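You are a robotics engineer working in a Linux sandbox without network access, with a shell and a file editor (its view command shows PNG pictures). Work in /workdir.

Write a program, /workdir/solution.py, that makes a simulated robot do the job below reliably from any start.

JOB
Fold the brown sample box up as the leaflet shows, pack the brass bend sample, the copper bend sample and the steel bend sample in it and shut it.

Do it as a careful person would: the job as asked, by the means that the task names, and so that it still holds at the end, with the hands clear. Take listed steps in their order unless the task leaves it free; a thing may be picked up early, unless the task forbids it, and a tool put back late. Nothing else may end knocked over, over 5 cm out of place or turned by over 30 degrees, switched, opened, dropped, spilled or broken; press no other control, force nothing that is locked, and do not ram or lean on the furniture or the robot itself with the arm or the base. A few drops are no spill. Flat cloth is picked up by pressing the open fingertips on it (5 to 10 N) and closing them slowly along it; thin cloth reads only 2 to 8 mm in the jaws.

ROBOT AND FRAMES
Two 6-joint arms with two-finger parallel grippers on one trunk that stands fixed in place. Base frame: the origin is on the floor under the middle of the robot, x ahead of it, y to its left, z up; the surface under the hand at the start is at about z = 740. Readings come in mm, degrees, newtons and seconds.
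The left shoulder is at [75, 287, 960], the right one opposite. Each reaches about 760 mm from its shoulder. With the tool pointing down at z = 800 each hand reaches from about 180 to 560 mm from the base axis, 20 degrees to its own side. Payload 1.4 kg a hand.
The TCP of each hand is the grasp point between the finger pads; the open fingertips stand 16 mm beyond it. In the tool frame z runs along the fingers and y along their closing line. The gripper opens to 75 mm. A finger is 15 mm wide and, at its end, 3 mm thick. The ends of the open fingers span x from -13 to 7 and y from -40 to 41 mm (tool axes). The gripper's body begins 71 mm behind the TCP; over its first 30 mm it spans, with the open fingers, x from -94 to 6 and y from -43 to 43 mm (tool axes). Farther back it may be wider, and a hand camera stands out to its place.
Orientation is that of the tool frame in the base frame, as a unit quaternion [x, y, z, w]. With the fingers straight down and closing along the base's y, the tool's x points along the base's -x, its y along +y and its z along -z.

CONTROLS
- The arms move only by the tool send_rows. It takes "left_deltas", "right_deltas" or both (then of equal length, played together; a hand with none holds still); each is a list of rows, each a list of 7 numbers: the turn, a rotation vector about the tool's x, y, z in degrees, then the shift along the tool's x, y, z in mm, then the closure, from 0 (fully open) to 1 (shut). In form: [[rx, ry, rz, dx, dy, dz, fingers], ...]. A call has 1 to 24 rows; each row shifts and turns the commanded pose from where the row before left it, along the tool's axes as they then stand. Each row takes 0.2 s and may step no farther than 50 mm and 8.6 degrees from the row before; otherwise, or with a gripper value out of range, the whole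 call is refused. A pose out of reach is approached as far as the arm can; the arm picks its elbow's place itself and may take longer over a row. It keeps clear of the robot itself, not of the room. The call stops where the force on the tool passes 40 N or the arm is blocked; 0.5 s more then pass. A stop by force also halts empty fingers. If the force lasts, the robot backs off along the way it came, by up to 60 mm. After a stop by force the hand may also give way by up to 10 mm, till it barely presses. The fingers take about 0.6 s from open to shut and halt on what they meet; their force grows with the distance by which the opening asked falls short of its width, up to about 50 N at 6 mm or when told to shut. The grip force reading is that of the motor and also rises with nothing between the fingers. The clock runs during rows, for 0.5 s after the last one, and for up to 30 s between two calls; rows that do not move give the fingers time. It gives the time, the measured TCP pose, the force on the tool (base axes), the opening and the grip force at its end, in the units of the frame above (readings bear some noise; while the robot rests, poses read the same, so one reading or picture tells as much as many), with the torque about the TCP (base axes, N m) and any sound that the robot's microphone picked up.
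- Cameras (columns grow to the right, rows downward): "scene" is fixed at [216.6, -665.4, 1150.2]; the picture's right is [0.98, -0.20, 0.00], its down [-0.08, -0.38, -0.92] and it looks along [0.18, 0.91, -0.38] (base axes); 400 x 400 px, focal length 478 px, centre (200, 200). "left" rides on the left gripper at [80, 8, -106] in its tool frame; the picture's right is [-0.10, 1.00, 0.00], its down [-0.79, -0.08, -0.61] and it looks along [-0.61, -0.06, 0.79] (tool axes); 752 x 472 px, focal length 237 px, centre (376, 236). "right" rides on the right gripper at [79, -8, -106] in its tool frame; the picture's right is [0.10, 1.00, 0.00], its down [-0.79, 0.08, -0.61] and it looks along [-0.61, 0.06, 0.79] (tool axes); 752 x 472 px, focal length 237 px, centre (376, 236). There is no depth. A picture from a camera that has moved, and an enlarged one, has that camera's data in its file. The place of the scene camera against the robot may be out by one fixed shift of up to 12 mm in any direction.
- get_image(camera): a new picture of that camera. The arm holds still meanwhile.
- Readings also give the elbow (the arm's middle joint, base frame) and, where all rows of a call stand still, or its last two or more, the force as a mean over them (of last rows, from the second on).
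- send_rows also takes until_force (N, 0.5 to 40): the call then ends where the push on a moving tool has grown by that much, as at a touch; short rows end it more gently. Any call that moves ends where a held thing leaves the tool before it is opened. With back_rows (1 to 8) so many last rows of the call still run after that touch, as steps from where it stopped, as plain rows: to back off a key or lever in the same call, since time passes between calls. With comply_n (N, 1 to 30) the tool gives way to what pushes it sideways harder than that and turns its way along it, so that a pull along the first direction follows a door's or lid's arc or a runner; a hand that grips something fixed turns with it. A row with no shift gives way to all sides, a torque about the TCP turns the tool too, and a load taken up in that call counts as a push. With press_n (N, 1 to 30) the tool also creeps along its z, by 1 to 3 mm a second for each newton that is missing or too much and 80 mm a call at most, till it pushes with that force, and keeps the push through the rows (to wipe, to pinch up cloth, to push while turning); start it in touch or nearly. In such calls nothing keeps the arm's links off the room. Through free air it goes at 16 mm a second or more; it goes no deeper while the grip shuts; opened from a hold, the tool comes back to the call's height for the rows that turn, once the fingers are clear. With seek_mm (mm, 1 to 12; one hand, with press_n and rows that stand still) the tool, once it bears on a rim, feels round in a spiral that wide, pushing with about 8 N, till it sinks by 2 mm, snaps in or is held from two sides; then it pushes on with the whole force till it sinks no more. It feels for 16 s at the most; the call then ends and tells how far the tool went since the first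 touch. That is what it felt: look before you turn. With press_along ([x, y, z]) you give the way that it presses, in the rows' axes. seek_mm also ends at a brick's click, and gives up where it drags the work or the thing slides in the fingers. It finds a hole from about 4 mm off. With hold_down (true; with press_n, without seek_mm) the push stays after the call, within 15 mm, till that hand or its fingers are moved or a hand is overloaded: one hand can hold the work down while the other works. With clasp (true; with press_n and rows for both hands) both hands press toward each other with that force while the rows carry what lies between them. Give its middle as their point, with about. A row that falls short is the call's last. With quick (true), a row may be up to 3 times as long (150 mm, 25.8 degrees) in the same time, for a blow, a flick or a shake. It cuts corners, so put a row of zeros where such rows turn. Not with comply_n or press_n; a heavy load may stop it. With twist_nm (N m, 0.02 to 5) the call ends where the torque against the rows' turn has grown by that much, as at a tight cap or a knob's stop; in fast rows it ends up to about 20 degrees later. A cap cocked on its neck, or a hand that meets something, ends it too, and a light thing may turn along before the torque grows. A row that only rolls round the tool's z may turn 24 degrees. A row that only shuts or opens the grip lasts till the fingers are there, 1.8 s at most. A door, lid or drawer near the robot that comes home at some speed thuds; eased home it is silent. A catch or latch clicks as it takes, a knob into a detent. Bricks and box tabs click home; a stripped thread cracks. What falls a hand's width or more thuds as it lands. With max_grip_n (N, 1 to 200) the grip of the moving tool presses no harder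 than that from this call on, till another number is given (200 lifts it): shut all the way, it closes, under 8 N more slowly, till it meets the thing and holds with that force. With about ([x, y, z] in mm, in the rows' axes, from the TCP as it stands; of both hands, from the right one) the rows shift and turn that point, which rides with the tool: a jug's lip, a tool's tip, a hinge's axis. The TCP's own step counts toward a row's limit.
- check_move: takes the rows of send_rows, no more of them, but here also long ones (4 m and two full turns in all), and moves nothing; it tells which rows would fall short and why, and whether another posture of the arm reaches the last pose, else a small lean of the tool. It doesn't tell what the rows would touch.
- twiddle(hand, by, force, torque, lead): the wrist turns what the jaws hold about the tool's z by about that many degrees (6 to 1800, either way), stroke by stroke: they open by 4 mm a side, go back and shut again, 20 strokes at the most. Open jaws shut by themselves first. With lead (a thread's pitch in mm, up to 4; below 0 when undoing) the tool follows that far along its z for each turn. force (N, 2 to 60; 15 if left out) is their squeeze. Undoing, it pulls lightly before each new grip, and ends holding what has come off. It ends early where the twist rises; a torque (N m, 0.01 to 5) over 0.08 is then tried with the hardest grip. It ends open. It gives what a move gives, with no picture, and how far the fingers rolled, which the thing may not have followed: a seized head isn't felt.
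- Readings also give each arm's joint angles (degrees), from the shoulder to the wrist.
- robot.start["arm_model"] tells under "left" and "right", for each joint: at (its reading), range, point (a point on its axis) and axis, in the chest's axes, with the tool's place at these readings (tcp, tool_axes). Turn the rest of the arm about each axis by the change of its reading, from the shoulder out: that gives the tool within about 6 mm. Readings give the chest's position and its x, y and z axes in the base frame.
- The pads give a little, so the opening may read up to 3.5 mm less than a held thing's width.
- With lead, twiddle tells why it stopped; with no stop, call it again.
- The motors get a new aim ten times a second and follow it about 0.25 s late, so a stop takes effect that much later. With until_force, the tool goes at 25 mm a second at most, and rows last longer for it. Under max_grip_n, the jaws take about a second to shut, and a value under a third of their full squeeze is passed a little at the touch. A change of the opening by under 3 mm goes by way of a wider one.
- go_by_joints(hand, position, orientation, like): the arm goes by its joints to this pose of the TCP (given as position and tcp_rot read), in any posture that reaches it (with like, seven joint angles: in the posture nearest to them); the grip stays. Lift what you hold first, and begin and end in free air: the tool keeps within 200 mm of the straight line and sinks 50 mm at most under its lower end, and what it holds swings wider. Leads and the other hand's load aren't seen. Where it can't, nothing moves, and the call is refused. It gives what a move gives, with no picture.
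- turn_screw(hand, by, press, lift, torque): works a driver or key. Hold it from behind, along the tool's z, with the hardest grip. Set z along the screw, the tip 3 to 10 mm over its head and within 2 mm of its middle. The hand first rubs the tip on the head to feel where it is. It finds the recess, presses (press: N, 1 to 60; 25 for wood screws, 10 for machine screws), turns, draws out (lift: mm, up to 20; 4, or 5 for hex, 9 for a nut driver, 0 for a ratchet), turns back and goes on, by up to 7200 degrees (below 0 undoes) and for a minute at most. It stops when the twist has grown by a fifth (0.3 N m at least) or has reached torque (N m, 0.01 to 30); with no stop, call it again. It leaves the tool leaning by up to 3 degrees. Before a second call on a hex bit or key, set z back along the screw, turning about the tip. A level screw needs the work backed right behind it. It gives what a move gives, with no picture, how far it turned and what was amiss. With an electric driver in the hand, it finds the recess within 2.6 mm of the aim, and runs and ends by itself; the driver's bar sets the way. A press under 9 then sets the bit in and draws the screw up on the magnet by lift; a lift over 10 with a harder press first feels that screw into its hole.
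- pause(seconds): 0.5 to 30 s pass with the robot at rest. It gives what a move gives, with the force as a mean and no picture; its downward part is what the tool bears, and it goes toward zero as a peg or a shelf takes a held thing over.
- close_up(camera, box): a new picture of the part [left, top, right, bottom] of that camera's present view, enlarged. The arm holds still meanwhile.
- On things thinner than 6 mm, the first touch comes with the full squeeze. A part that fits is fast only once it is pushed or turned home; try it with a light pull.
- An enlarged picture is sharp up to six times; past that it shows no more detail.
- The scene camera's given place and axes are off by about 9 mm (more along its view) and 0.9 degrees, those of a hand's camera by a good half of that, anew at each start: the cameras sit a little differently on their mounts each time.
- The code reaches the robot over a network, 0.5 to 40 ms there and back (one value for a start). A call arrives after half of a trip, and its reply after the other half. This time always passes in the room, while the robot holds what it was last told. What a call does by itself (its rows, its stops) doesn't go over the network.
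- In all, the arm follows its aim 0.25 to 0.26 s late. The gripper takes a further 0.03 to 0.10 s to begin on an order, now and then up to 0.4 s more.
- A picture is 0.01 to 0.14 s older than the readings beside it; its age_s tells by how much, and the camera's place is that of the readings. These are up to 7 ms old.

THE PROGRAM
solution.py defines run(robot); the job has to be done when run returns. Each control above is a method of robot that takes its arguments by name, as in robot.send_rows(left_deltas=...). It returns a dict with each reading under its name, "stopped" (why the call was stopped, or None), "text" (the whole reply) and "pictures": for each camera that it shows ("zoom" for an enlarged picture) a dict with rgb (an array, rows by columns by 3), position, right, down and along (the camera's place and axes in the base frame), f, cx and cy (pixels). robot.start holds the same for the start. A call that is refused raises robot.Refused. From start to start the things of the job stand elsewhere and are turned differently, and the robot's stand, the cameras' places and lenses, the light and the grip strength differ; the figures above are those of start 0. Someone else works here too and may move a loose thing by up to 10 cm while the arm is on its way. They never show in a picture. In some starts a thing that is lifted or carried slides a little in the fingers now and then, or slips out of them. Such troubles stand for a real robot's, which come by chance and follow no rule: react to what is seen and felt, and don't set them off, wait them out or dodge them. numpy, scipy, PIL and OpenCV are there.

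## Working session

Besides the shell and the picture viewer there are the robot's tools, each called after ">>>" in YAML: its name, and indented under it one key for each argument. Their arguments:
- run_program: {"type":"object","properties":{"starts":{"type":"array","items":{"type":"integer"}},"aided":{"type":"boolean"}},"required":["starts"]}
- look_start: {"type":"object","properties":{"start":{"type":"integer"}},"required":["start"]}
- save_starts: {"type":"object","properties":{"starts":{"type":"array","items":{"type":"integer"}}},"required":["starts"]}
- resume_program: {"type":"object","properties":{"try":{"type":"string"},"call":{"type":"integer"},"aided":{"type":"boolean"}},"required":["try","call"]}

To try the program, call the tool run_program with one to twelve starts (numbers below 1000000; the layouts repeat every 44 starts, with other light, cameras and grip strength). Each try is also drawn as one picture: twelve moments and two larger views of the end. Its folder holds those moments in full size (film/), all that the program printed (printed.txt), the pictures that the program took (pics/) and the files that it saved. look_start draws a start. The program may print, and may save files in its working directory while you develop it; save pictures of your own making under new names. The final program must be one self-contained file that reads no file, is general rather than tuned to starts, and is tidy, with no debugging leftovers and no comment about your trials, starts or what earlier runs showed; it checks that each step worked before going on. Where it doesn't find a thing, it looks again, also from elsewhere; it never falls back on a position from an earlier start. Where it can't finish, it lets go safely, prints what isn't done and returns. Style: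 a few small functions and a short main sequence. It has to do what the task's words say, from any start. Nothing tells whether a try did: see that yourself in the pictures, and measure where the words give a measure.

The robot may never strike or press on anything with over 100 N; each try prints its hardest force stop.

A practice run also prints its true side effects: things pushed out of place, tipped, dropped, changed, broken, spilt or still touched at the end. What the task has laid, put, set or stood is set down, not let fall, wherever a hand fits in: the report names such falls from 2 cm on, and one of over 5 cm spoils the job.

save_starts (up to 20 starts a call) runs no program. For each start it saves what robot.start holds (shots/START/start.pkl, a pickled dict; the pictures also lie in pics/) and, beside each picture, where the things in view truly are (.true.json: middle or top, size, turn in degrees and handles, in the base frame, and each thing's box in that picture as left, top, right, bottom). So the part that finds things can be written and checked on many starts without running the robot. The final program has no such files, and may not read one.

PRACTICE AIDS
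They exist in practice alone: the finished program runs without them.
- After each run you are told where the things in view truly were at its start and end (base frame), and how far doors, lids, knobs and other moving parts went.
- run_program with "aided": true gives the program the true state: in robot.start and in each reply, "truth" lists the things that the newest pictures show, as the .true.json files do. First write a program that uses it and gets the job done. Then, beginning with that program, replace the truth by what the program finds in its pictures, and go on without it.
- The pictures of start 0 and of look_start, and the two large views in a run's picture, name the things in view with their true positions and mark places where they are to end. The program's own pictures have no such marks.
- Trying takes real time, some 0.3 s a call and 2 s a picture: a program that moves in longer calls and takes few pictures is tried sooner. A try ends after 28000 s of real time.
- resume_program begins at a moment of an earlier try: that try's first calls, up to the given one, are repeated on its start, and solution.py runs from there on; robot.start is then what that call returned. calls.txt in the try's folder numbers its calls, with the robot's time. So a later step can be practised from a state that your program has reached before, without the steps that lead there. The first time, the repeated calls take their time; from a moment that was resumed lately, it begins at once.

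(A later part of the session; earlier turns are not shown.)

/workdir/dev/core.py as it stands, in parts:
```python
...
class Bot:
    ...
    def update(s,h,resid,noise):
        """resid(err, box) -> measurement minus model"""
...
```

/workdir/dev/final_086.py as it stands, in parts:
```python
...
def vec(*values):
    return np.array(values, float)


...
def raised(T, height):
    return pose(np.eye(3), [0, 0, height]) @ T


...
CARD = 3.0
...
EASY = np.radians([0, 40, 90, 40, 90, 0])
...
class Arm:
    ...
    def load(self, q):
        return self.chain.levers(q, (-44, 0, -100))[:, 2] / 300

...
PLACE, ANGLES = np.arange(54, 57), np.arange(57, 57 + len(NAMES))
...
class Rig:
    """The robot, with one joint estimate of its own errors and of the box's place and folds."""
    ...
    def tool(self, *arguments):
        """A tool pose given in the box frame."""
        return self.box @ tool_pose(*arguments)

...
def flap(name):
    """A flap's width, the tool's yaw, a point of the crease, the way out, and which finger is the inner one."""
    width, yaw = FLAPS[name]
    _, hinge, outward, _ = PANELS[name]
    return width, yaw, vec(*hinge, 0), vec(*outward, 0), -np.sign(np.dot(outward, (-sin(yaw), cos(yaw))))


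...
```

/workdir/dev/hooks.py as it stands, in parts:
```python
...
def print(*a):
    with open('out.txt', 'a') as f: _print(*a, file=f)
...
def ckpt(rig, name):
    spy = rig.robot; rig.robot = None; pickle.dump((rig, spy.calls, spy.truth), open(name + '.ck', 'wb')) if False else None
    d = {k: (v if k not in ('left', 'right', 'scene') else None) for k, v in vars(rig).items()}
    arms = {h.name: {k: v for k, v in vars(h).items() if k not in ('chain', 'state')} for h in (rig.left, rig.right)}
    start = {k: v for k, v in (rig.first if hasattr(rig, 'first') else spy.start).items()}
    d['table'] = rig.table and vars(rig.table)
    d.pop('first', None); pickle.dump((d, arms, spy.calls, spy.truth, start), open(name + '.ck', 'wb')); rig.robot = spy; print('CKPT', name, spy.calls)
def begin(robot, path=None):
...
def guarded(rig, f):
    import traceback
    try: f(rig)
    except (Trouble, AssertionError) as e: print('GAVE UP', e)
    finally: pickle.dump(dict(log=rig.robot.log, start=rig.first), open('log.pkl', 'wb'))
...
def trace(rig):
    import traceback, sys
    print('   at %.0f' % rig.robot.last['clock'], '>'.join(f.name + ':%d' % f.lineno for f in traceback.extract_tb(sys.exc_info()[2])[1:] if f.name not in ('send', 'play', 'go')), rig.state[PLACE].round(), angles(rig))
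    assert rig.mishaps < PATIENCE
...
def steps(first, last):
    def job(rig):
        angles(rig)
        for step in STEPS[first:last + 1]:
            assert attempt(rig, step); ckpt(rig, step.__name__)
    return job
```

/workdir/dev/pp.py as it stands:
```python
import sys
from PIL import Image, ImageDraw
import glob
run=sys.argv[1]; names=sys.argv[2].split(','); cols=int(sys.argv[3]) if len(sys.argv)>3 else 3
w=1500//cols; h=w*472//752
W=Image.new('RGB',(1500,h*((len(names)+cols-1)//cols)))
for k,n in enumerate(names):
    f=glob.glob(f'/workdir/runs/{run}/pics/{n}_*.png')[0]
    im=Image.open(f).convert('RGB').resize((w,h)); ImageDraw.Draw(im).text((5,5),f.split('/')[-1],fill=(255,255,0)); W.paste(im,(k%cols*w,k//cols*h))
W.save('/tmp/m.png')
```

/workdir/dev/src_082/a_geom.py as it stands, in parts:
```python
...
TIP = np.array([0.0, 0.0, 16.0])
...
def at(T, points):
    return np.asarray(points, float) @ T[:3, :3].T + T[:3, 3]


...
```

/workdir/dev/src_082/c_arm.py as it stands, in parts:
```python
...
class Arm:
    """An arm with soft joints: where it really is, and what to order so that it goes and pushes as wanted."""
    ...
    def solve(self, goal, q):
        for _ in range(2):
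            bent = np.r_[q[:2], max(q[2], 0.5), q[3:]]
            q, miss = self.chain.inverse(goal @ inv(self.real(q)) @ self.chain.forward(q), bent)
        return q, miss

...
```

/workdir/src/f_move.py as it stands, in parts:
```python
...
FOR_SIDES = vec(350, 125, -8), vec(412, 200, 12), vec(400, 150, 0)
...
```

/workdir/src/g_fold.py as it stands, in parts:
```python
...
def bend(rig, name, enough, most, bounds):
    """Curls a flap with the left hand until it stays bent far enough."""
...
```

```bash
cd /workdir && sed -n 1420,1500p solution.py; sed -n 745,775p solution.py; cat runs/086_start54/calls.txt | awk 'NR>=120 && NR<=330' | grep -v check_move | awk '{printf "%s:%s ", $1, substr($4,1,4)}'; echo; ls runs/086_start54/pics | grep png | tr '\n' ' '; python3 dev/pp.py runs/086_start54 185,188,217,246,249,274 3; cat dev/mk2
```

```text
    rig.go(arm, raised(step(start, away=10)[0], 12), mm=15, hold=1)
    rig.go(arm, step(start, away=10)[0], mm=4, hold=1)
    rig.settle(arm, 1.5)
    rig.play({arm: [step(start, share, 10 * max(1 - 2 * share, 0)) for share in np.linspace(0, 1, 7)[1:]], holder: brace(6, 5.5 + 1.5 * outward[0])})
    rig.play({arm: [step(angle) for angle in np.linspace(start, 65, 11)[1:]]}, 1)
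    rig.loosen(10, 4)
    look(rig, arm, ranges={name: (0, 65, 95)})
    reached = rig.angle(name)
    if reached > 40:
        rig.play({arm: [step(angle) for angle in np.linspace(reached, 145, 15)[1:]], holder: brace(14, 3.5 + 1.5 * outward[0])}, 1)
        reached = 145
    back = [step(reached - angle, max(0, 1 - angle / 45), 0.08 * angle) for angle in np.linspace(0, 0.6 * reached, 11)[1:]]
    rig.play({arm: back, holder: brace(10, 0)})
    rig.expect(name, reached / 2, 8)
    rig.lift(arm, 55)
    rig.back_out(holder, 60)
    park(rig, holder)
    look_at_flap(rig, arm, name, (0, reached / 2, 90))


def raise_sides(rig):
    """Folds both sides up; first, while a hand fits there, it gives the front edge the slight bend that lets a finger under it."""
    bend(rig, 'inner wall', 10, 0, FOR_SIDES)
    for name in ('far side', 'near side'):
        for enough in (10, 15, 18, 20):
            if rig.angle(name) < 64:
                bend(rig, name, enough, 0, FOR_SIDES)
                sweep(rig, name)
        if rig.angle(name) < 64:
            raise Trouble(f'the {name} does not stay up')


def ear_is_in(rig, name):
    rig.expect(name, dark_fold(rig, rig.left, rig.picture(rig.left), name), 5)
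    return rig.angle(name) > 60


def fold_ear(rig, arm, name, most):
    """Leads an ear round its upright crease with the shut fingertips, which touch it near its free end only."""
    k, (_, (u, v), _, _) = NAMES.index(name), PANELS[name]
    arm.opening, arm.point = 0, TIP

    def step(angle, force):
        angles = rig.state[ANGLES]
        angles[k] = angle
        T = folded(angles)[k]
        goal = rig.tool(at(T, (np.sign(u) * 109, v + np.sign(v) * 47, -6)), *((-90, 0, -35) if v > 0 else (85 - rig.state[PLACE[2]], 0, -40)))
        return goal, dict(push=rig.box[:3, :3] @ T[:3, 2] * force)

    goal = step(-25, 0)[0]
    rig.fly(arm, raised(goal, 55), max_grip_n=20)
    rig.go(arm, goal, mm=12)
    rig.play({arm: [step(angle, 2) for angle in np.linspace(-25, most, 21)[1:]]}, 1)
    rig.play({arm: [step(angle, 0) for angle in np.linspace(most, 45, 9)[1:]]})
    rig.lift(arm, 55)
    rig.expect(name, 0.5 * most, 5)


def fold_front_ears(rig):
    """Folds each front ear in with the right hand while the left one keeps its side from giving way."""
    arrange(rig, FOR_FRONT)
    clear_way(rig, rig.state[None, PLACE])
    for side in ('far side', 'near side'):
        ear = side.replace('side', 'front ear')
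        for _ in range(4):
            park(rig, rig.right)
            look_at_flap(rig, rig.left, side, (40, 70, 95))
            if ear_is_in(rig, ear):
                break
            straddle(rig, rig.left, side)
            stand(rig, side, 82)
            look_at_front(rig, {side: (70, 82, 92)})
            fold_ear(rig, rig.right, ear, 155)
            regrip(rig, rig.left, 74)
            rig.expect(side, 73, 5)
            park(rig, rig.right)
            rig.lift(rig.left, 75)
        else:
            raise Trouble(f'the {ear} does not stay in')


# ---------------------------------------------------------------- looking round

def box_picture(rig, arm):
    picture = rig.picture(arm)
    if rig.table is not None:
        picture.add_floor(Table.read(rig.table.top, picture.table_spots(arm.view(rig.state[arm.slots]))) < 6)
    return picture


def look(rig, arm, goal=None, ranges=None):
    """Takes a picture, from a new pose if one is given, and fits the estimate to it; None if it fits too poorly."""
    if goal is not None:
        rig.fly(arm, goal, hold=2)
    picture = box_picture(rig, arm)
    if arm.gap > 73:
        arm.brightest = np.maximum(arm.brightest, picture.rgb[..., :2].max(2))
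    before = rig.state.copy(), rig.cov.copy()
    good, bad = fit_box(rig, arm, picture, ranges)
    if good > 3 * bad + 20:
        return picture
    glimpsed = good > 22
    fits = [(15, before), (good - bad + 10, (rig.state.copy(), rig.cov))]
    rig.state[:], rig.cov = before[0], before[1].copy()
    place = search_box(rig, arm, picture, [np.arange(-120, 121, 8)] * 2, np.arange(-40, 41, 4))
    rig.loosen(*(40, 10) if arm.calibrated else (0, 0))
    good, bad = fit_box(rig, arm, picture, ranges, place)
    _, best = max(fits + [(good - bad, (rig.state.copy(), rig.cov))], key=lambda fit: fit[0])
    rig.state[:], rig.cov = best
    if best is before and arm.calibrated and not glimpsed:
        raise Trouble('the box is not to be seen')
    return None if best is before else picture
120:send 122:send 124:send 126:send 128:send 129:get_ 131:send 133:send 135:send 137:send 139:send 141:send 143:send 145:send 147:send 149:send 151:send 153:send 155:send 157:send 159:send 161:send 162:get_ 164:send 165:get_ 167:send 169:send 171:send 173:send 175:send 177:send 179:send 181:send 183:send 185:send 187:send 189:send 191:send 192:get_ 194:send 196:send 198:send 200:send 202:send 204:send 206:send 208:send 210:send 212:send 214:send 216:send 218:send 219:get_ 221:send 222:get_ 224:send 226:send 228:send 230:send 232:send 234:send 236:send 238:send 240:send 242:send 244:send 245:get_ 247:send 249:send 251:send 253:send 255:send 257:send 259:send 261:send 263:send 265:send 267:send 269:send 271:send 272:get_ 274:send 276:send 278:send 280:send 281:get_ 283:send 284:get_ 286:send 288:send 290:send 292:send 294:send 296:send 298:send 300:send 302:send 304:send 306:send 307:get_ 309:send 310:get_ 312:send 314:send 316:send 318:send 319:get_ 321:send 322:get_ 324:send 325:get_ 327:send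 329:send 
000_left.png 000_right.png 000_scene.png 005_left.png 009_left.png 013_left.png 016_left.png 019_left.png 023_left.png 027_left.png 030_left.png 033_left.png 039_right.png 043_right.png 046_right.png 050_right.png 053_right.png 057_right.png 060_right.png 064_right.png 067_right.png 070_right.png 074_right.png 080_right.png 125_right.png 148_left.png 185_left.png 188_left.png 217_left.png 246_left.png 249_left.png 274_left.png 303_left.png 312_left.png 316_left.png 340_left.png 343_left.png 353_left.png 356_left.png 359_left.png 369_left.png 372_left.png 375_left.png 385_left.png 388_left.png 416_left.png 419_left.png 447_left.png 469_left.png 472_left.png 476_left.png 485_left.png 488_left.png 491_left.png 501_left.png cd /workdir; cat src/[a-y]_*.py dev/hooks.py dev/$1.py > solution.py; python3 -m py_compile solution.py; [ -n "$2" ] && python3 dev/mock2.py $2 | cut -c1-200 | head -${3:-15}Traceback (most recent call last):
  File "/workdir/dev/pp.py", line 8, in <module>
    f=glob.glob(f'/workdir/runs/{run}/pics/{n}_*.png')[0]
      ~~~~~~~~~~~~~~~~~~~~~~~~~~~~~~~~~~~~~~~~~~~~~~~~^^^
IndexError: list index out of range
```

View /tmp/m.png

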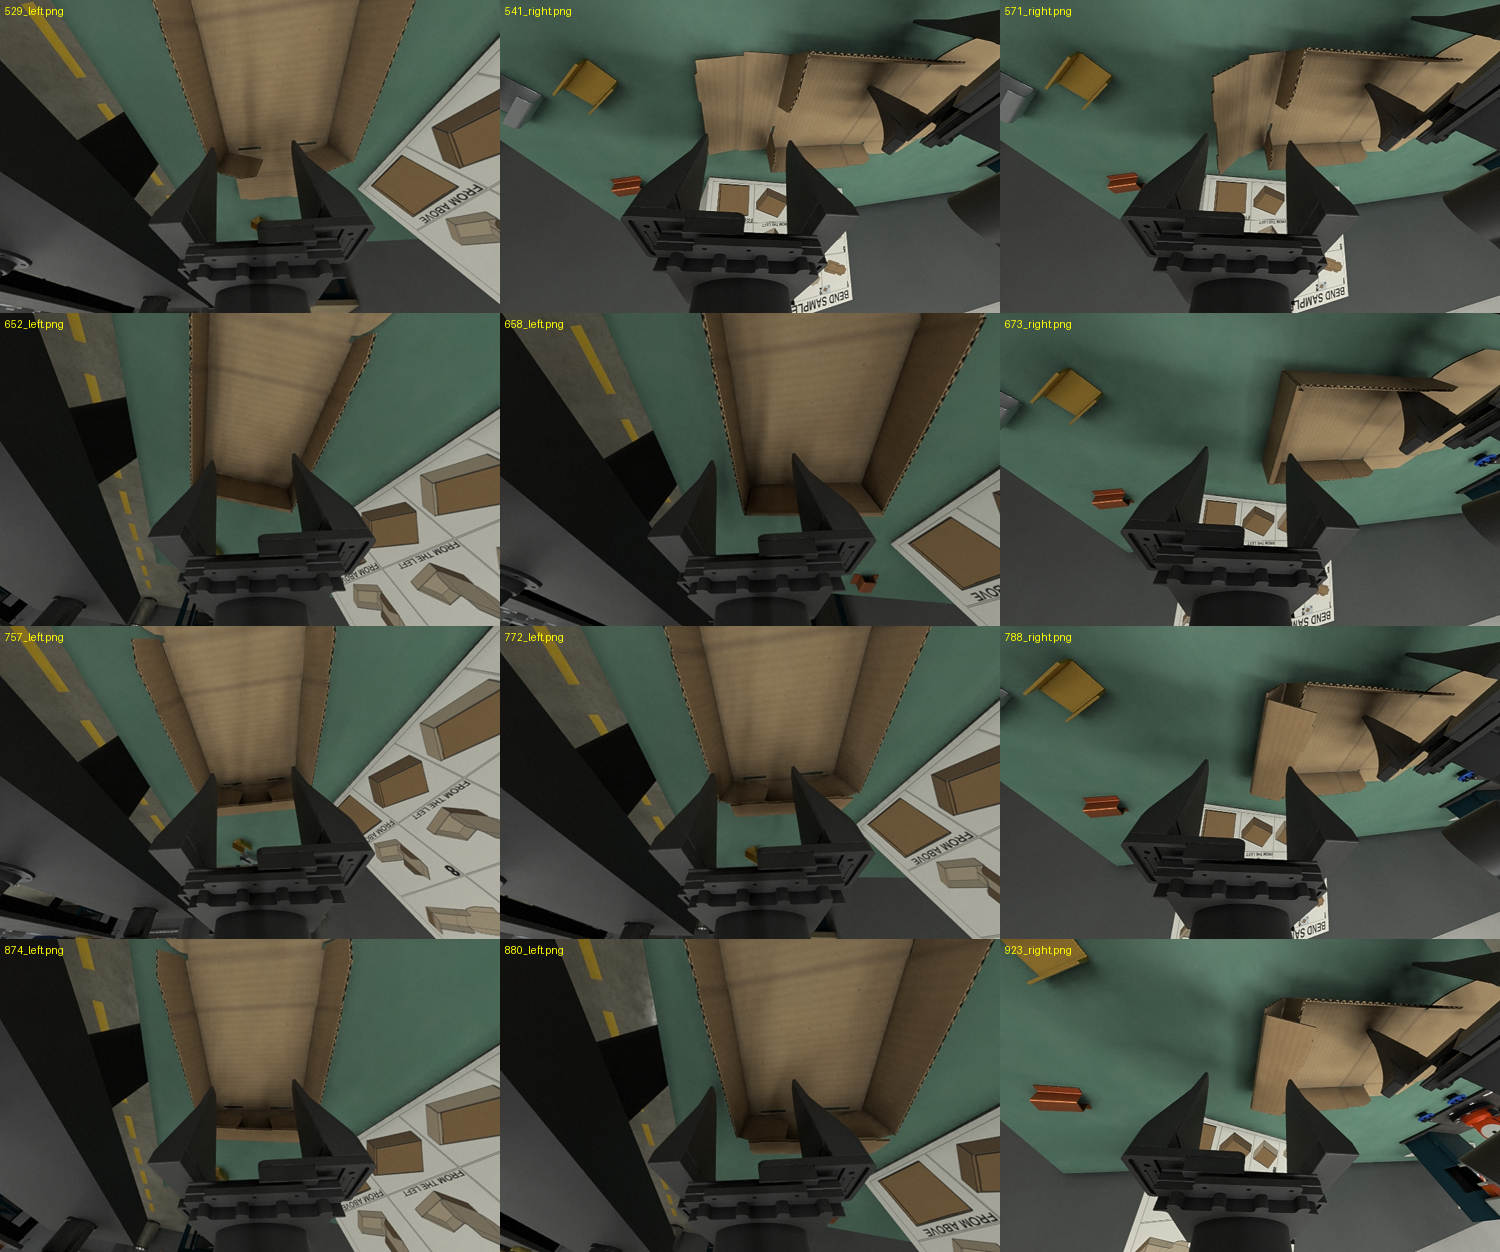

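```bash
cd /workdir && python3 dev/pp.py 086_start54 185,188,217,246,249,274,303,312,316,340,343,353 3; cat dev/hooks.py | head -60; cat dev/y2.py; ls dev/*.py | tr '\n' ' '
```

```text
# ================================================================ development only
import pickle, time
np.set_printoptions(precision=1, suppress=True, linewidth=220)
_print = print
def print(*a):
    with open('out.txt', 'a') as f: _print(*a, file=f)
TRUE = {'near': 'left', 'far': 'right'}
def true_name(n): return 'brown sample box ' + {'tuck': 'lid flap', 'near wing': 'left lid wing', 'far wing': 'right lid wing'}.get(n, ' '.join(TRUE.get(w, w) for w in n.split()))
CAP = 1800
class Spy:
    def __init__(s, robot):
        s.r, s.start, s.Refused, s.calls, s.log, s.rig, s.last, s.truth = robot, robot.start, robot.Refused, 0, [], None, robot.start, {}
        s.truth.update({t['name']: t for t in robot.start.get('truth') or []})
    def __getattr__(s, n):
        def call(**k):
            r = getattr(s.r, n)(**k); s.calls += 1
            if n == 'check_move': return r
            assert r.get('clock', 0) < CAP, 'time'
            s.truth.update({t['name']: t for t in r.get('truth') or []})
            e = dict(kind=n, call=s.calls, state=s.rig.state.copy(), opt={a: b for a, b in k.items() if 'deltas' not in a}, true={a: s.truth[true_name(a)]['now'] for a in NAMES[1:] if true_name(a) in s.truth}, tbox=s.truth.get('brown sample box'))
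            if n in ('get_image', 'close_up'):
                p = dict(list(r['pictures'].values())[0]); p['rgb'] = cv2.imencode('.jpg', p['rgb'], [cv2.IMWRITE_JPEG_QUALITY, 96, cv2.IMWRITE_JPEG_SAMPLING_FACTOR, 0x111111])[1]; e['pic'] = p; e['cov'] = s.rig.cov.astype(np.float32)
            else:
                s.last = r
                odd = [l[:110] for l in r['text'].split('\n') if re.search('click|thud|sound|hear|stopped in|reach', l)]
                if odd: print('!!', r['clock'], *odd)
            e['r'] = {a: v for a, v in s.last.items() if a not in ('pictures', 'text', 'truth', 'arm_model')}
            e['arms'] = {h.name: dict(goal=h.goal, point=h.point, push=h.push, ordered=h.ordered, opening=h.opening) for h in (s.rig.left, s.rig.right)}
            s.log.append(e); return r
        return call
    def now(s, n): return s.truth.get(true_name(n), {}).get('now', np.nan)
def ab(n): return ''.join(w[0] for w in n.split()).upper() + ('g' if 'wing' in n else '')
SHOWN = {}
def angles(rig, least=1.5):
    new = {n: rig.robot.now(n) for n in NAMES[1:] if abs(rig.robot.now(n) - SHOWN.get(n, 0)) > least}; SHOWN.update(new)
    return ' '.join('%s=%.0f' % (ab(n), a) for n, a in new.items())
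LINE = []
def note(what, rig, arm, name, tag):
    z = (inv(rig.box) @ arm.pose)[:3, 2]
    if tag == 'land': LINE[:] = ['%.0f %s %.0f' % (rig.robot.last['clock'], name, rig.robot.now(name))]
    elif tag == 'end':
        print(*LINE, '-> %.0f (seen %.0f)' % (rig.robot.now(name), rig.angle(name)), rig.state[PLACE].round().astype(int))
    else: LINE.append('g%.0f/%.0fN:%.0f' % (arm.gap, arm.grip, rig.robot.now(name)))
_fit_box = fit_box
def fit_box(rig, eye, picture, *a, **k):
    before = (inv(rig.box) @ eye.pose)[:3, 3] if hasattr(eye, 'pose') else 0
    r = _fit_box(rig, eye, picture, *a, **k)
    if hasattr(eye, 'pose') and (VERBOSE or r[0] < 3 * r[1] + 20): print('  look', eye.name, r, (inv(rig.box) @ eye.pose)[:3, 3] - before, rig.state[PLACE])
    return r
VERBOSE = False
def ckpt(rig, name):
    spy = rig.robot; rig.robot = None; pickle.dump((rig, spy.calls, spy.truth), open(name + '.ck', 'wb')) if False else None
    d = {k: (v if k not in ('left', 'right', 'scene') else None) for k, v in vars(rig).items()}
    arms = {h.name: {k: v for k, v in vars(h).items() if k not in ('chain', 'state')} for h in (rig.left, rig.right)}
    start = {k: v for k, v in (rig.first if hasattr(rig, 'first') else spy.start).items()}
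    d['table'] = rig.table and vars(rig.table)
    d.pop('first', None); pickle.dump((d, arms, spy.calls, spy.truth, start), open(name + '.ck', 'wb')); rig.robot = spy; print('CKPT', name, spy.calls)
def begin(robot, path=None):
def run(robot): guarded(begin(robot), steps(0, 8))
dev/armfit.py dev/bodyfit.py dev/calprep.py dev/core.py dev/e1.py dev/e10.py dev/e11.py dev/e12.py dev/e13.py dev/e14.py dev/e2.py dev/e3.py dev/e4.py dev/e5.py dev/e6.py dev/e7.py dev/e8.py dev/e9.py dev/ears.py dev/ears2.py dev/ears3.py dev/ed.py dev/final.py dev/final_082.py dev/final_086.py dev/fl.py dev/fl2.py dev/fl3.py dev/hooks.py dev/ix.py dev/kin.py dev/lg.py dev/lg2.py dev/lib0.py dev/lp.py dev/mock.py dev/mock2.py dev/mont.py dev/pm.py dev/pp.py dev/reach.py dev/reach2.py dev/scan.py dev/sol_072.py dev/sol_075.py dev/sol_076.py dev/sol_077.py dev/sol_078.py dev/sol_081.py dev/st.py dev/t_col.py dev/t_ear.py dev/t_fit.py dev/t_s.py dev/t_spot.py dev/t_spot2.py dev/tb.py dev/top.py dev/vis0.py dev/vis1.py dev/x1.py dev/x2.py dev/x3.py dev/x4.py dev/x5.py dev/x6.py dev/x7.py dev/x8.py dev/x9.py dev/y1.py dev/y2.py dev/y3.py dev/y4.py dev/y5.py 
```

View /tmp/m.png

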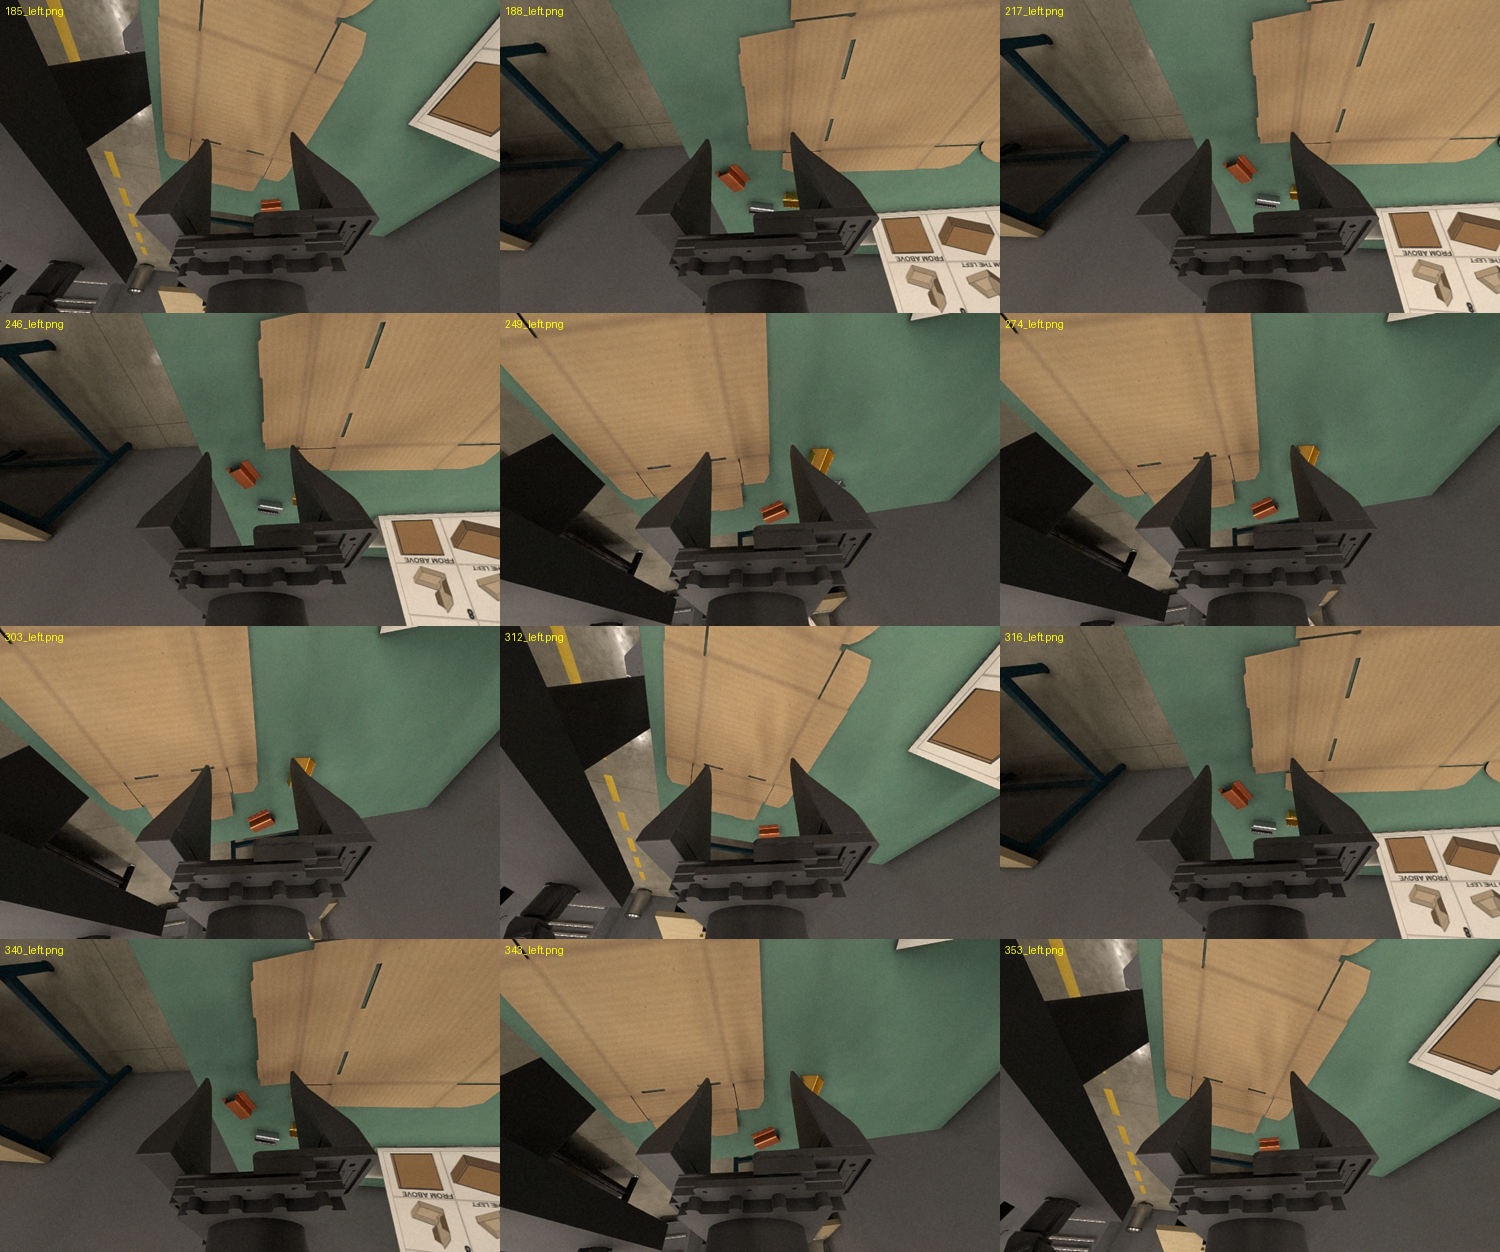

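```bash
cd /workdir && sed -n 60,140p dev/hooks.py; cat dev/y3.py dev/y4.py dev/y5.py
```

```text
def begin(robot, path=None):
    spy = Spy(robot)
    if path:
        d, arms, spy.calls, spy.truth, start = pickle.load(open('/workdir/runs/' + path + '.ck', 'rb')); spy.start = start
    rig = Rig(spy); spy.rig = rig; rig.first = spy.start
    if path:
        rig.state[:] = d.pop('state'); vars(rig).update({k: v for k, v in d.items() if v is not None})
        for h in (rig.left, rig.right): vars(h).update(arms[h.name])
        for h in (rig.left, rig.right): h.calibrated = True
        if rig.table: t = Table.__new__(Table); vars(t).update(rig.table); rig.table = t
    return rig
def guarded(rig, f):
    import traceback
    try: f(rig)
    except (Trouble, AssertionError) as e: print('GAVE UP', e)
    finally: pickle.dump(dict(log=rig.robot.log, start=rig.first), open('log.pkl', 'wb'))
def rep(rig, arm, tag=''):
    print('%.0f' % rig.robot.last['clock'], tag, arm.name[0], '%.0f,%.0f,%.0f' % tuple(rig.where(arm)), 'F%.0f,%.0f,%.0f' % tuple(-(np.array(rig.robot.last[arm.name + '_ft_force']) @ rig.box[:3, :3])), 'g%.0f/%.0f' % (arm.gap, arm.grip), angles(rig))
def peek(rig, half=150, c=(0, 0, 30)):
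    p = Picture(rig.first['pictures']['scene']); X = at(inv(p.given) @ rig.box, c); x = p.pixels(X); k = half * p.f / X[2]
    rig.robot.close_up(camera='scene', box=[int(np.clip(v, 0, 400)) for v in (x[0] - k, x[1] - k, x[0] + k, x[1] + k)])
def note2(rig, arm, name, height): print('%.0f take' % rig.robot.last['clock'], name, 'h%.0f g%.0f' % (height, arm.gap))
def tbox(rig): t = rig.robot.truth.get('brown sample box'); return vec(*t['centre'][:2], t['yaw']) if t else vec(0, 0, 0)
_find_sample, _drag, _rake = find_sample, drag, rake
def find_sample(rig, name):
    p = _find_sample(rig, name); t = rig.robot.truth.get(name + ' bend sample')
    if t:
        e = np.r_[p[:2] - t['centre'][:2] - (rig.state[PLACE] - tbox(rig))[:2], (p[2] - t['yaw'] + 90) % 180 - 90]
        if VERBOSE or abs(e).max() > 6 or t['tilt'] > 10: print('  saw', name, p.round(), 'err', e.round(), 'tilt', t['tilt'])
    return p
def drag(rig, target):
    a = rig.state[PLACE]; _drag(rig, target); print('%.0f drag' % rig.robot.last['clock'], a.round(), '>', target, '=', rig.state[PLACE].round(), tbox(rig))
def rake(rig, name, spot): print('%.0f rake' % rig.robot.last['clock'], name, rig.samples[name].round(), spot.round()); _rake(rig, name, spot)
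_tow = tow
def tow(rig, target):
    a = rig.state[PLACE]; _tow(rig, target); print('%.0f tow' % rig.robot.last['clock'], a.round(), '>', target, '=', rig.state[PLACE].round())
def trace(rig):
    import traceback, sys
    print('   at %.0f' % rig.robot.last['clock'], '>'.join(f.name + ':%d' % f.lineno for f in traceback.extract_tb(sys.exc_info()[2])[1:] if f.name not in ('send', 'play', 'go')), rig.state[PLACE].round(), angles(rig))
    assert rig.mishaps < PATIENCE
PATIENCE = 2
def steps(first, last):
    def job(rig):
        angles(rig)
        for step in STEPS[first:last + 1]:
            assert attempt(rig, step); ckpt(rig, step.__name__)
    return job
def job(rig):
    steps(0, 1)(rig)
    if SPIN_AWAY(rig):
        for k in range(9):
            yaw = rig.state[PLACE[2]]
            if yaw < -115: break
            ways, margins = swings(rig, yaw - np.linspace(0, 45, 6))
            shifts = np.linalg.norm(ways[:, 0] - ways[0, 0], axis=1)
            best = (np.minimum(margins, 18) - 0.06 * shifts).argmax()
            clear_way(rig, np.vstack([passage(rig, ways[best, 0]), ways[best]]))
            drag(rig, ways[best, -1 if shifts[best] < 20 + k else 0])
        print('AWAY'); steps(0, 1)(rig)
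    arrange(rig, FOR_SIDES)
def SPIN_AWAY(rig): return abs([t for t in rig.first['truth'] if t['name'] == 'brown sample box'][0]['yaw']) < 40
def run(robot): guarded(begin(robot), job)
PATIENCE = 0
_lock_front = lock_front
def lock_front(rig, arm):
    ckpt(rig, 'lock'); r = _lock_front(rig, arm); print('lock', r, rig.state[PLACE], 'q', np.degrees(rig.right.q).round(), np.degrees(rig.left.q).round()); return r
_attempt = attempt
def attempt(rig, step):
    global PATIENCE
    PATIENCE = 0 if step is roll_front else 3
    return _attempt(rig, step)
def run(robot): guarded(begin(robot), steps(0, 4))
def fresh(robot, path):
    rig = begin(robot, path)
    st = robot.start
    for arm in (rig.left, rig.right):
        arm.take(st); rig.stay(arm.name, st); arm.ordered = arm.reading; arm.relax(); arm.opening = 75; arm.point = TIP
    return rig
def job(rig):
    rig.rolled, rig.clicks = True, 0
    expect_tray(rig, STANDING, 1.5)
    recover(rig)
    print(attempt(rig, roll_front), rig.locked, rig.clicks, rig.state[PLACE], tbox(rig), rig.state[ANGLES])
def run(robot): guarded(fresh(robot, '083_start39/lock'), job)
```

```bash
cd /workdir && cat > dev/y6.py <<'E'
PATIENCE = 0
VERBOSE = True
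_head_for = Arm.head_for
def head_for(self, goal):
    q, miss = self.solve(goal, self.aim)
    if miss > 3: print('MISS', self.name, round(miss, 1), 'tip', at(goal, TIP).round(), 'z', goal[:3, 2].round(2), 'q', np.degrees(q).round(), 'aim', np.degrees(self.aim).round(), 'err', self.state[self.slots][:21].round(1))
    _head_for(self, goal)
Arm.head_for = head_for
def job(rig):
    steps(0, 1)(rig); print(rig.state[:21], rig.state[27:48])
    try:
        bend(rig, 'inner wall', 10, 0, FOR_SIDES); print(rig.state[:21]); ckpt(rig, 'inner')
        bend(rig, 'far side', 10, 0, FOR_SIDES); print(rig.state[:21])
    except Trouble as e:
        print(e); trace(rig)
def run(robot): guarded(begin(robot), job)
E
sh dev/mk2 y6
```

```text
(no output)
```

>>> run_program:
  starts: [54]
  aided: true

```text
start 54: the program ran to its end; ended at 205 s after 235 calls; force stops 0; side effects: none; picture: runs/087_start54/film.png
truly, at the start (base frame, mm): brown sample box middle [415.0, 276.0, 742.0], turned -7.0 degrees; brass bend sample middle [592.0, 27.0, 749.0], turned -100.0 degrees; brown sample box inside top [415.0, 278.0, 743.0], turned -7.0 degrees; copper bend sample middle [459.0, -42.0, 749.0], turned -160.0 degrees; steel bend sample middle [627.0, -51.0, 749.0], turned -106.0 degrees; brown sample box left front ear middle [297.0, 181.0, 742.0], turned to 0.0 degrees (shut 90.0, open 0.0); brown sample box left side middle [311.0, 290.0, 742.0], turned to -0.0 degrees (shut 90.0, open 0.0); brown sample box front wall middle [400.0, 167.0, 742.0], turned to 0.0 degrees (shut 90.0, open 0.0); brown sample box wall top middle [397.0, 139.0, 742.0], turned to 0.0 degrees (shut 90.0, open 0.0); brown sample box inner wall middle [393.0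, 110.0, 742.0], turned to 0.0 degrees (shut 90.0, open 0.0); brown sample box left back ear middle [325.0, 398.0, 742.0], turned to -0.0 degrees (shut 90.0, open 0.0); brown sample box back wall middle [429.0, 385.0, 742.0], turned to -0.1 degrees (shut 90.0, open 0.0); brown sample box right front ear middle [504.0, 153.0, 742.0], turned to 0.0 degrees (shut 90.0, open 0.0); brown sample box right side middle [518.0, 263.0, 742.0], turned to -0.0 degrees (shut 90.0, open 0.0); brown sample box right back ear middle [532.0, 371.0, 742.0], turned to -0.0 degrees (shut 90.0, open 0.0); brown sample box left lid wing middle [349.0, 504.0, 741.0], turned to 0.0 degrees (shut 90.0, open 0.0)
truly, at the end (base frame, mm): brown sample box middle [396.0, 140.0, 741.0], turned -2.0 degrees; brass bend sample middle [592.0, 27.0, 749.0], turned -100.0 degrees; brown sample box inside top [396.0, 141.0, 743.0], turned -2.0 degrees; copper bend sample middle [516.0, -94.0, 749.0], turned -155.0 degrees; steel bend sample middle [627.0, -51.0, 749.0], turned -106.0 degrees; brown sample box right side middle [500.0, 136.0, 748.0], turned to 15.1 degrees (shut 90.0, open 0.0); brown sample box right front ear middle [496.0, 26.0, 748.0], turned to 0.1 degrees (shut 90.0, open 0.0); brown sample box right back ear middle [503.0, 245.0, 748.0], turned to 0.2 degrees (shut 90.0, open 0.0); brown sample box front wall middle [392.0, 30.0, 742.0], turned to 0.3 degrees (shut 90.0, open 0.0); brown sample box wall top middle [391.0, 1.0, 742.0], turned to 4.5 degrees (shut 90.0, open 0.0); brown sample box back wall middle [400.0, 249.0, 742.0], turned to 0.1 degrees (shut 90.0, open 0.0); brown sample box inner wall middle [390.0, -27.0, 746.0], turned to 4.2 degrees (shut 90.0, open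 0.0); brown sample box left side middle [291.0, 143.0, 742.0], turned to 0.2 degrees (shut 90.0, open 0.0); brown sample box left front ear middle [288.0, 33.0, 742.0], turned to 0.1 degrees (shut 90.0, open 0.0); brown sample box right lid wing middle [498.0, 354.0, 742.0], turned to 0.2 degrees (shut 90.0, open 0.0); brown sample box left back ear middle [296.0, 253.0, 742.0], turned to 0.2 degrees (shut 90.0, open 0.0)
truly, parts that move: brown sample box left front ear turns from 90 (shut) to 0 (open) degrees: 0 at the start, 0 to 0.1 on the way, 0.1 at the end; brown sample box left side turns from 90 (shut) to 0 (open) degrees: -0 at the start, -0 to 0.2 on the way, 0.2 at the end; brown sample box front wall turns from 90 (shut) to 0 (open) degrees: 0 at the start, -0.1 to 0.5 on the way, 0.3 at the end; brown sample box wall top turns from 90 (shut) to 0 (open) degrees: 0 at the start, 0 to 21.7 on the way, 4.5 at the end; brown sample box inner wall turns from 90 (shut) to 0 (open) degrees: 0 at the start, 0 to 21.4 on the way, 4.2 at the end; brown sample box left back ear turns from 90 (shut) to 0 (open) degrees: -0 at the start, -0 to 0.2 on the way, 0.2 at the end; brown sample box back wall turns from 90 (shut) to 0 (open) degrees: -0.1 at the start, -0.1 to 0.1 on the way, 0.1 at the end; brown sample box right front ear turns from 90 (shut) to 0 (open) degrees: 0 at the start, 0 to 0.1 on the way, 0.1 at the end
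```

```bash
cd /workdir && cp dev/final_086.py solution.py; cat runs/087_start54/out.txt
```

```text
  look left (274, 0) [-28.7  21.    8.4] [417.6 286.6  -5.3]
  look left (85, 101) [-6.3 31.  -8.4] [426.1 465.2 168.7]
  look left (241, 1) [-12.6   5.   -3. ] [426.7 280.3  -8. ]
  look left (120, 5) [-0.4  2.4  1.9] [427.6 278.6  -7.9]
  look left (126, 9) [-1.5 -0.2 -1. ] [428.1 278.3  -7.8]
  look left (157, 6) [ 0.3 -1.  -0.4] [427.4 279.   -7.7]
  look left (146, 6) [ 0.4 -1.5 -2.5] [426.4 279.7  -7.9]
  look right (256, 3) [12.3 -9.7  4.8] [422.9 281.6  -7.7]
  look right (200, 22) [8.1 6.9 1.6] [418.8 276.7  -8.1]
  look right (234, 4) [-1.4  0.3 -4.6] [419.3 277.3  -8. ]
  look right (135, 2) [ 1.  -1.9  2.2] [418.8 277.7  -7.8]
  look right (180, 5) [-0.6 -0.6 -0.7] [418.8 277.9  -7.8]
CKPT survey 66
CKPT turn_round 66
[ -0.6  -1.1   0.6  -5.6  -2.1  -0.5  -0.4  -0.3  -2.7  -2.5 -19.    2.1  -2.9  -0.1  -0.9   0.3   2.1  -2.3  -0.3  -0.1  -0.3] [-0.8  0.3  0.3  1.8 -0.6  3.7 -0.3 -0.1 -1.9 -2.1 10.7  1.7  0.2 -0.  -0.9 -6.6  0.8 -8.3 -0.4 -0.1  0.2]
  saw copper [461. -43.  21.] err [-2. -3.  1.] tilt 0
78 take copper h-1 g26
  saw copper [517. -96.  27.] err [-2. -4.  2.] tilt 0
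  look left (63, 66) [-12.4 -17.8  -0. ] [411.5 152.4  -8.2]
  look left (131, 0) [-11.9 -39.8  -0.3] [414.  174.7  -8. ]
115 drag [419. 278.  -8.] > [398. 145.   0.] = [414. 175.  -8.] [412. 174.  -7.]
  look left (140, 1) [2.7 0.  0. ] [393.3 144.7  -2.4]
147 drag [414. 175.  -8.] > [398. 145.   0.] = [393. 145.  -2.] [391. 142.  -2.]
  look left (120, 0) [-3.6  6.8 -1. ] [396.5 137.7  -2.4]
  look left (84, 3) [11.1 -2.9  0.7] [387.7 140.7  -3. ]
158 inner wall -0 g65/12N:-0 g60/4N:21 -> 4 (seen 15) [388 141  -3]
[ -0.5  -1.    0.6  -5.7  -2.2  -0.4  -0.5  -0.3  -2.6  -2.3 -19.    2.3  -2.8  -0.   -1.    0.5   2.2  -2.2  -0.3  -0.1  -0.3]
CKPT inner 186
  look left (125, 3) [-8.1 -0.5  0.4] [395.5 139.7  -2.4]
  look left (152, 1) [-2.9 -0.3 -0.3] [398.5 139.9  -2.4]
179 far side 0 g67/14N:0 g60/0N:5 -> 5 (seen 5) [398 140  -2]
  look left (114, 0) [-2.2  0.3 -0.2] [400.6 139.1  -2.3]
196 far side 5 g67/14N:6 g62/6N:42 -> 15 (seen 14) [401 139  -2]
[ -0.5  -1.    0.7  -5.8  -2.2  -0.5  -0.5  -0.2  -2.4  -2.5 -18.9   2.4  -2.2  -0.   -0.9   0.3   2.2  -2.3  -0.3  -0.   -0.3]
```

```bash
cd /workdir && cat > /tmp/r.py <<'E'
import pickle, sys, numpy as np, importlib.util
spec=importlib.util.spec_from_file_location('s','/workdir/dev/final_086.py');m=importlib.util.module_from_spec(spec);spec.loader.exec_module(m)
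globals().update(vars(m))
d, arms, calls, truth, start = pickle.load(open('/workdir/runs/087_start54/inner.ck','rb'))
class R: pass
r=R(); r.start=start
rig=Rig(r); rig.state[:]=d['state']
arm=rig.left
name='far side'
width, yaw, hinge, outward, inner = flap(name)
print(hinge,outward,inner,np.degrees(arm.chain.limits).round())
for x in (385,392,399,405,412):
  for y in (125,142,200):
    rig.state[PLACE]=(x,y,-2)
    inset=71.5-width
    def step(roll,gap):
        point = vec(0, inner * (gap / 2 + 2.5), 16)
        return rig.tool(hinge - outward * inset + (0, 0, CARD), yaw, inner * roll, 0, point)
    out=[]
    for lv in (-2.3,-3.2,-4.1,-5):
        for h in (0,40,75):
            q,miss=arm.solve(raised(step(lv,75),h),EASY); out.append('%d/%.0f'%(np.degrees(q[2]),miss))
        out.append('|')
    print(x,y,*out)
E
python3 /tmp/r.py
```

```text
[79.  0.  0.] [1. 0. 0.] -1.0 [[-148.  173.]
 [ -88.  118.]
 [   2.  175.]
 [ -88.   88.]
 [   2.  178.]
 [-118.  118.]]
385 125 52/0 49/0 43/0 | 49/0 46/0 40/0 | 47/0 43/0 37/0 | 44/0 40/0 33/3 |
385 142 56/0 53/0 49/0 | 54/0 51/0 46/0 | 52/0 49/0 44/0 | 50/0 46/0 41/0 |
385 200 68/0 65/0 62/0 | 66/0 63/0 60/0 | 64/0 62/0 58/0 | 62/0 60/0 56/0 |
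392 125 47/0 44/0 37/0 | 45/0 41/0 34/0 | 42/0 37/0 29/10 | 38/0 33/0 21/36 |
392 142 52/0 49/0 44/0 | 50/0 47/0 41/0 | 48/0 44/0 38/0 | 45/0 41/0 34/1 |
392 200 64/0 62/0 58/0 | 63/0 60/0 56/0 | 61/0 58/0 54/0 | 58/0 56/0 51/0 |
399 125 42/0 38/0 30/0 | 39/0 34/0 23/21 | 35/0 30/0 16/53 | 31/0 23/9 21/84 |
399 142 48/0 44/0 38/0 | 45/0 41/0 35/0 | 42/0 38/0 30/7 | 39/0 34/0 23/30 |
399 200 61/0 58/0 54/0 | 59/0 56/0 52/0 | 57/0 54/0 49/0 | 55/0 52/0 47/0 |
405 125 37/0 32/0 17/36 | 33/0 26/0 7/40 | 28/0 16/25 33/58 | 20/0 6/20 2/21 |
405 142 44/0 40/0 32/0 | 41/0 36/0 27/11 | 37/0 32/0 16/46 | 33/0 26/0 14/21 |
405 200 58/0 55/0 50/0 | 56/0 53/0 48/0 | 53/0 50/0 45/0 | 51/0 47/0 42/0 |
412 125 29/0 19/7 32/53 | 22/0 21/33 2/14 | 17/14 21/57 32/54 | 12/8 2/8 28/67 |
412 142 38/0 33/0 20/27 | 34/0 28/0 13/21 | 29/0 18/18 30/65 | 21/0 22/47 2/22 |
412 200 54/0 51/0 46/0 | 51/0 48/0 43/0 | 49/0 45/0 39/0 | 46/0 42/0 36/0 |
```

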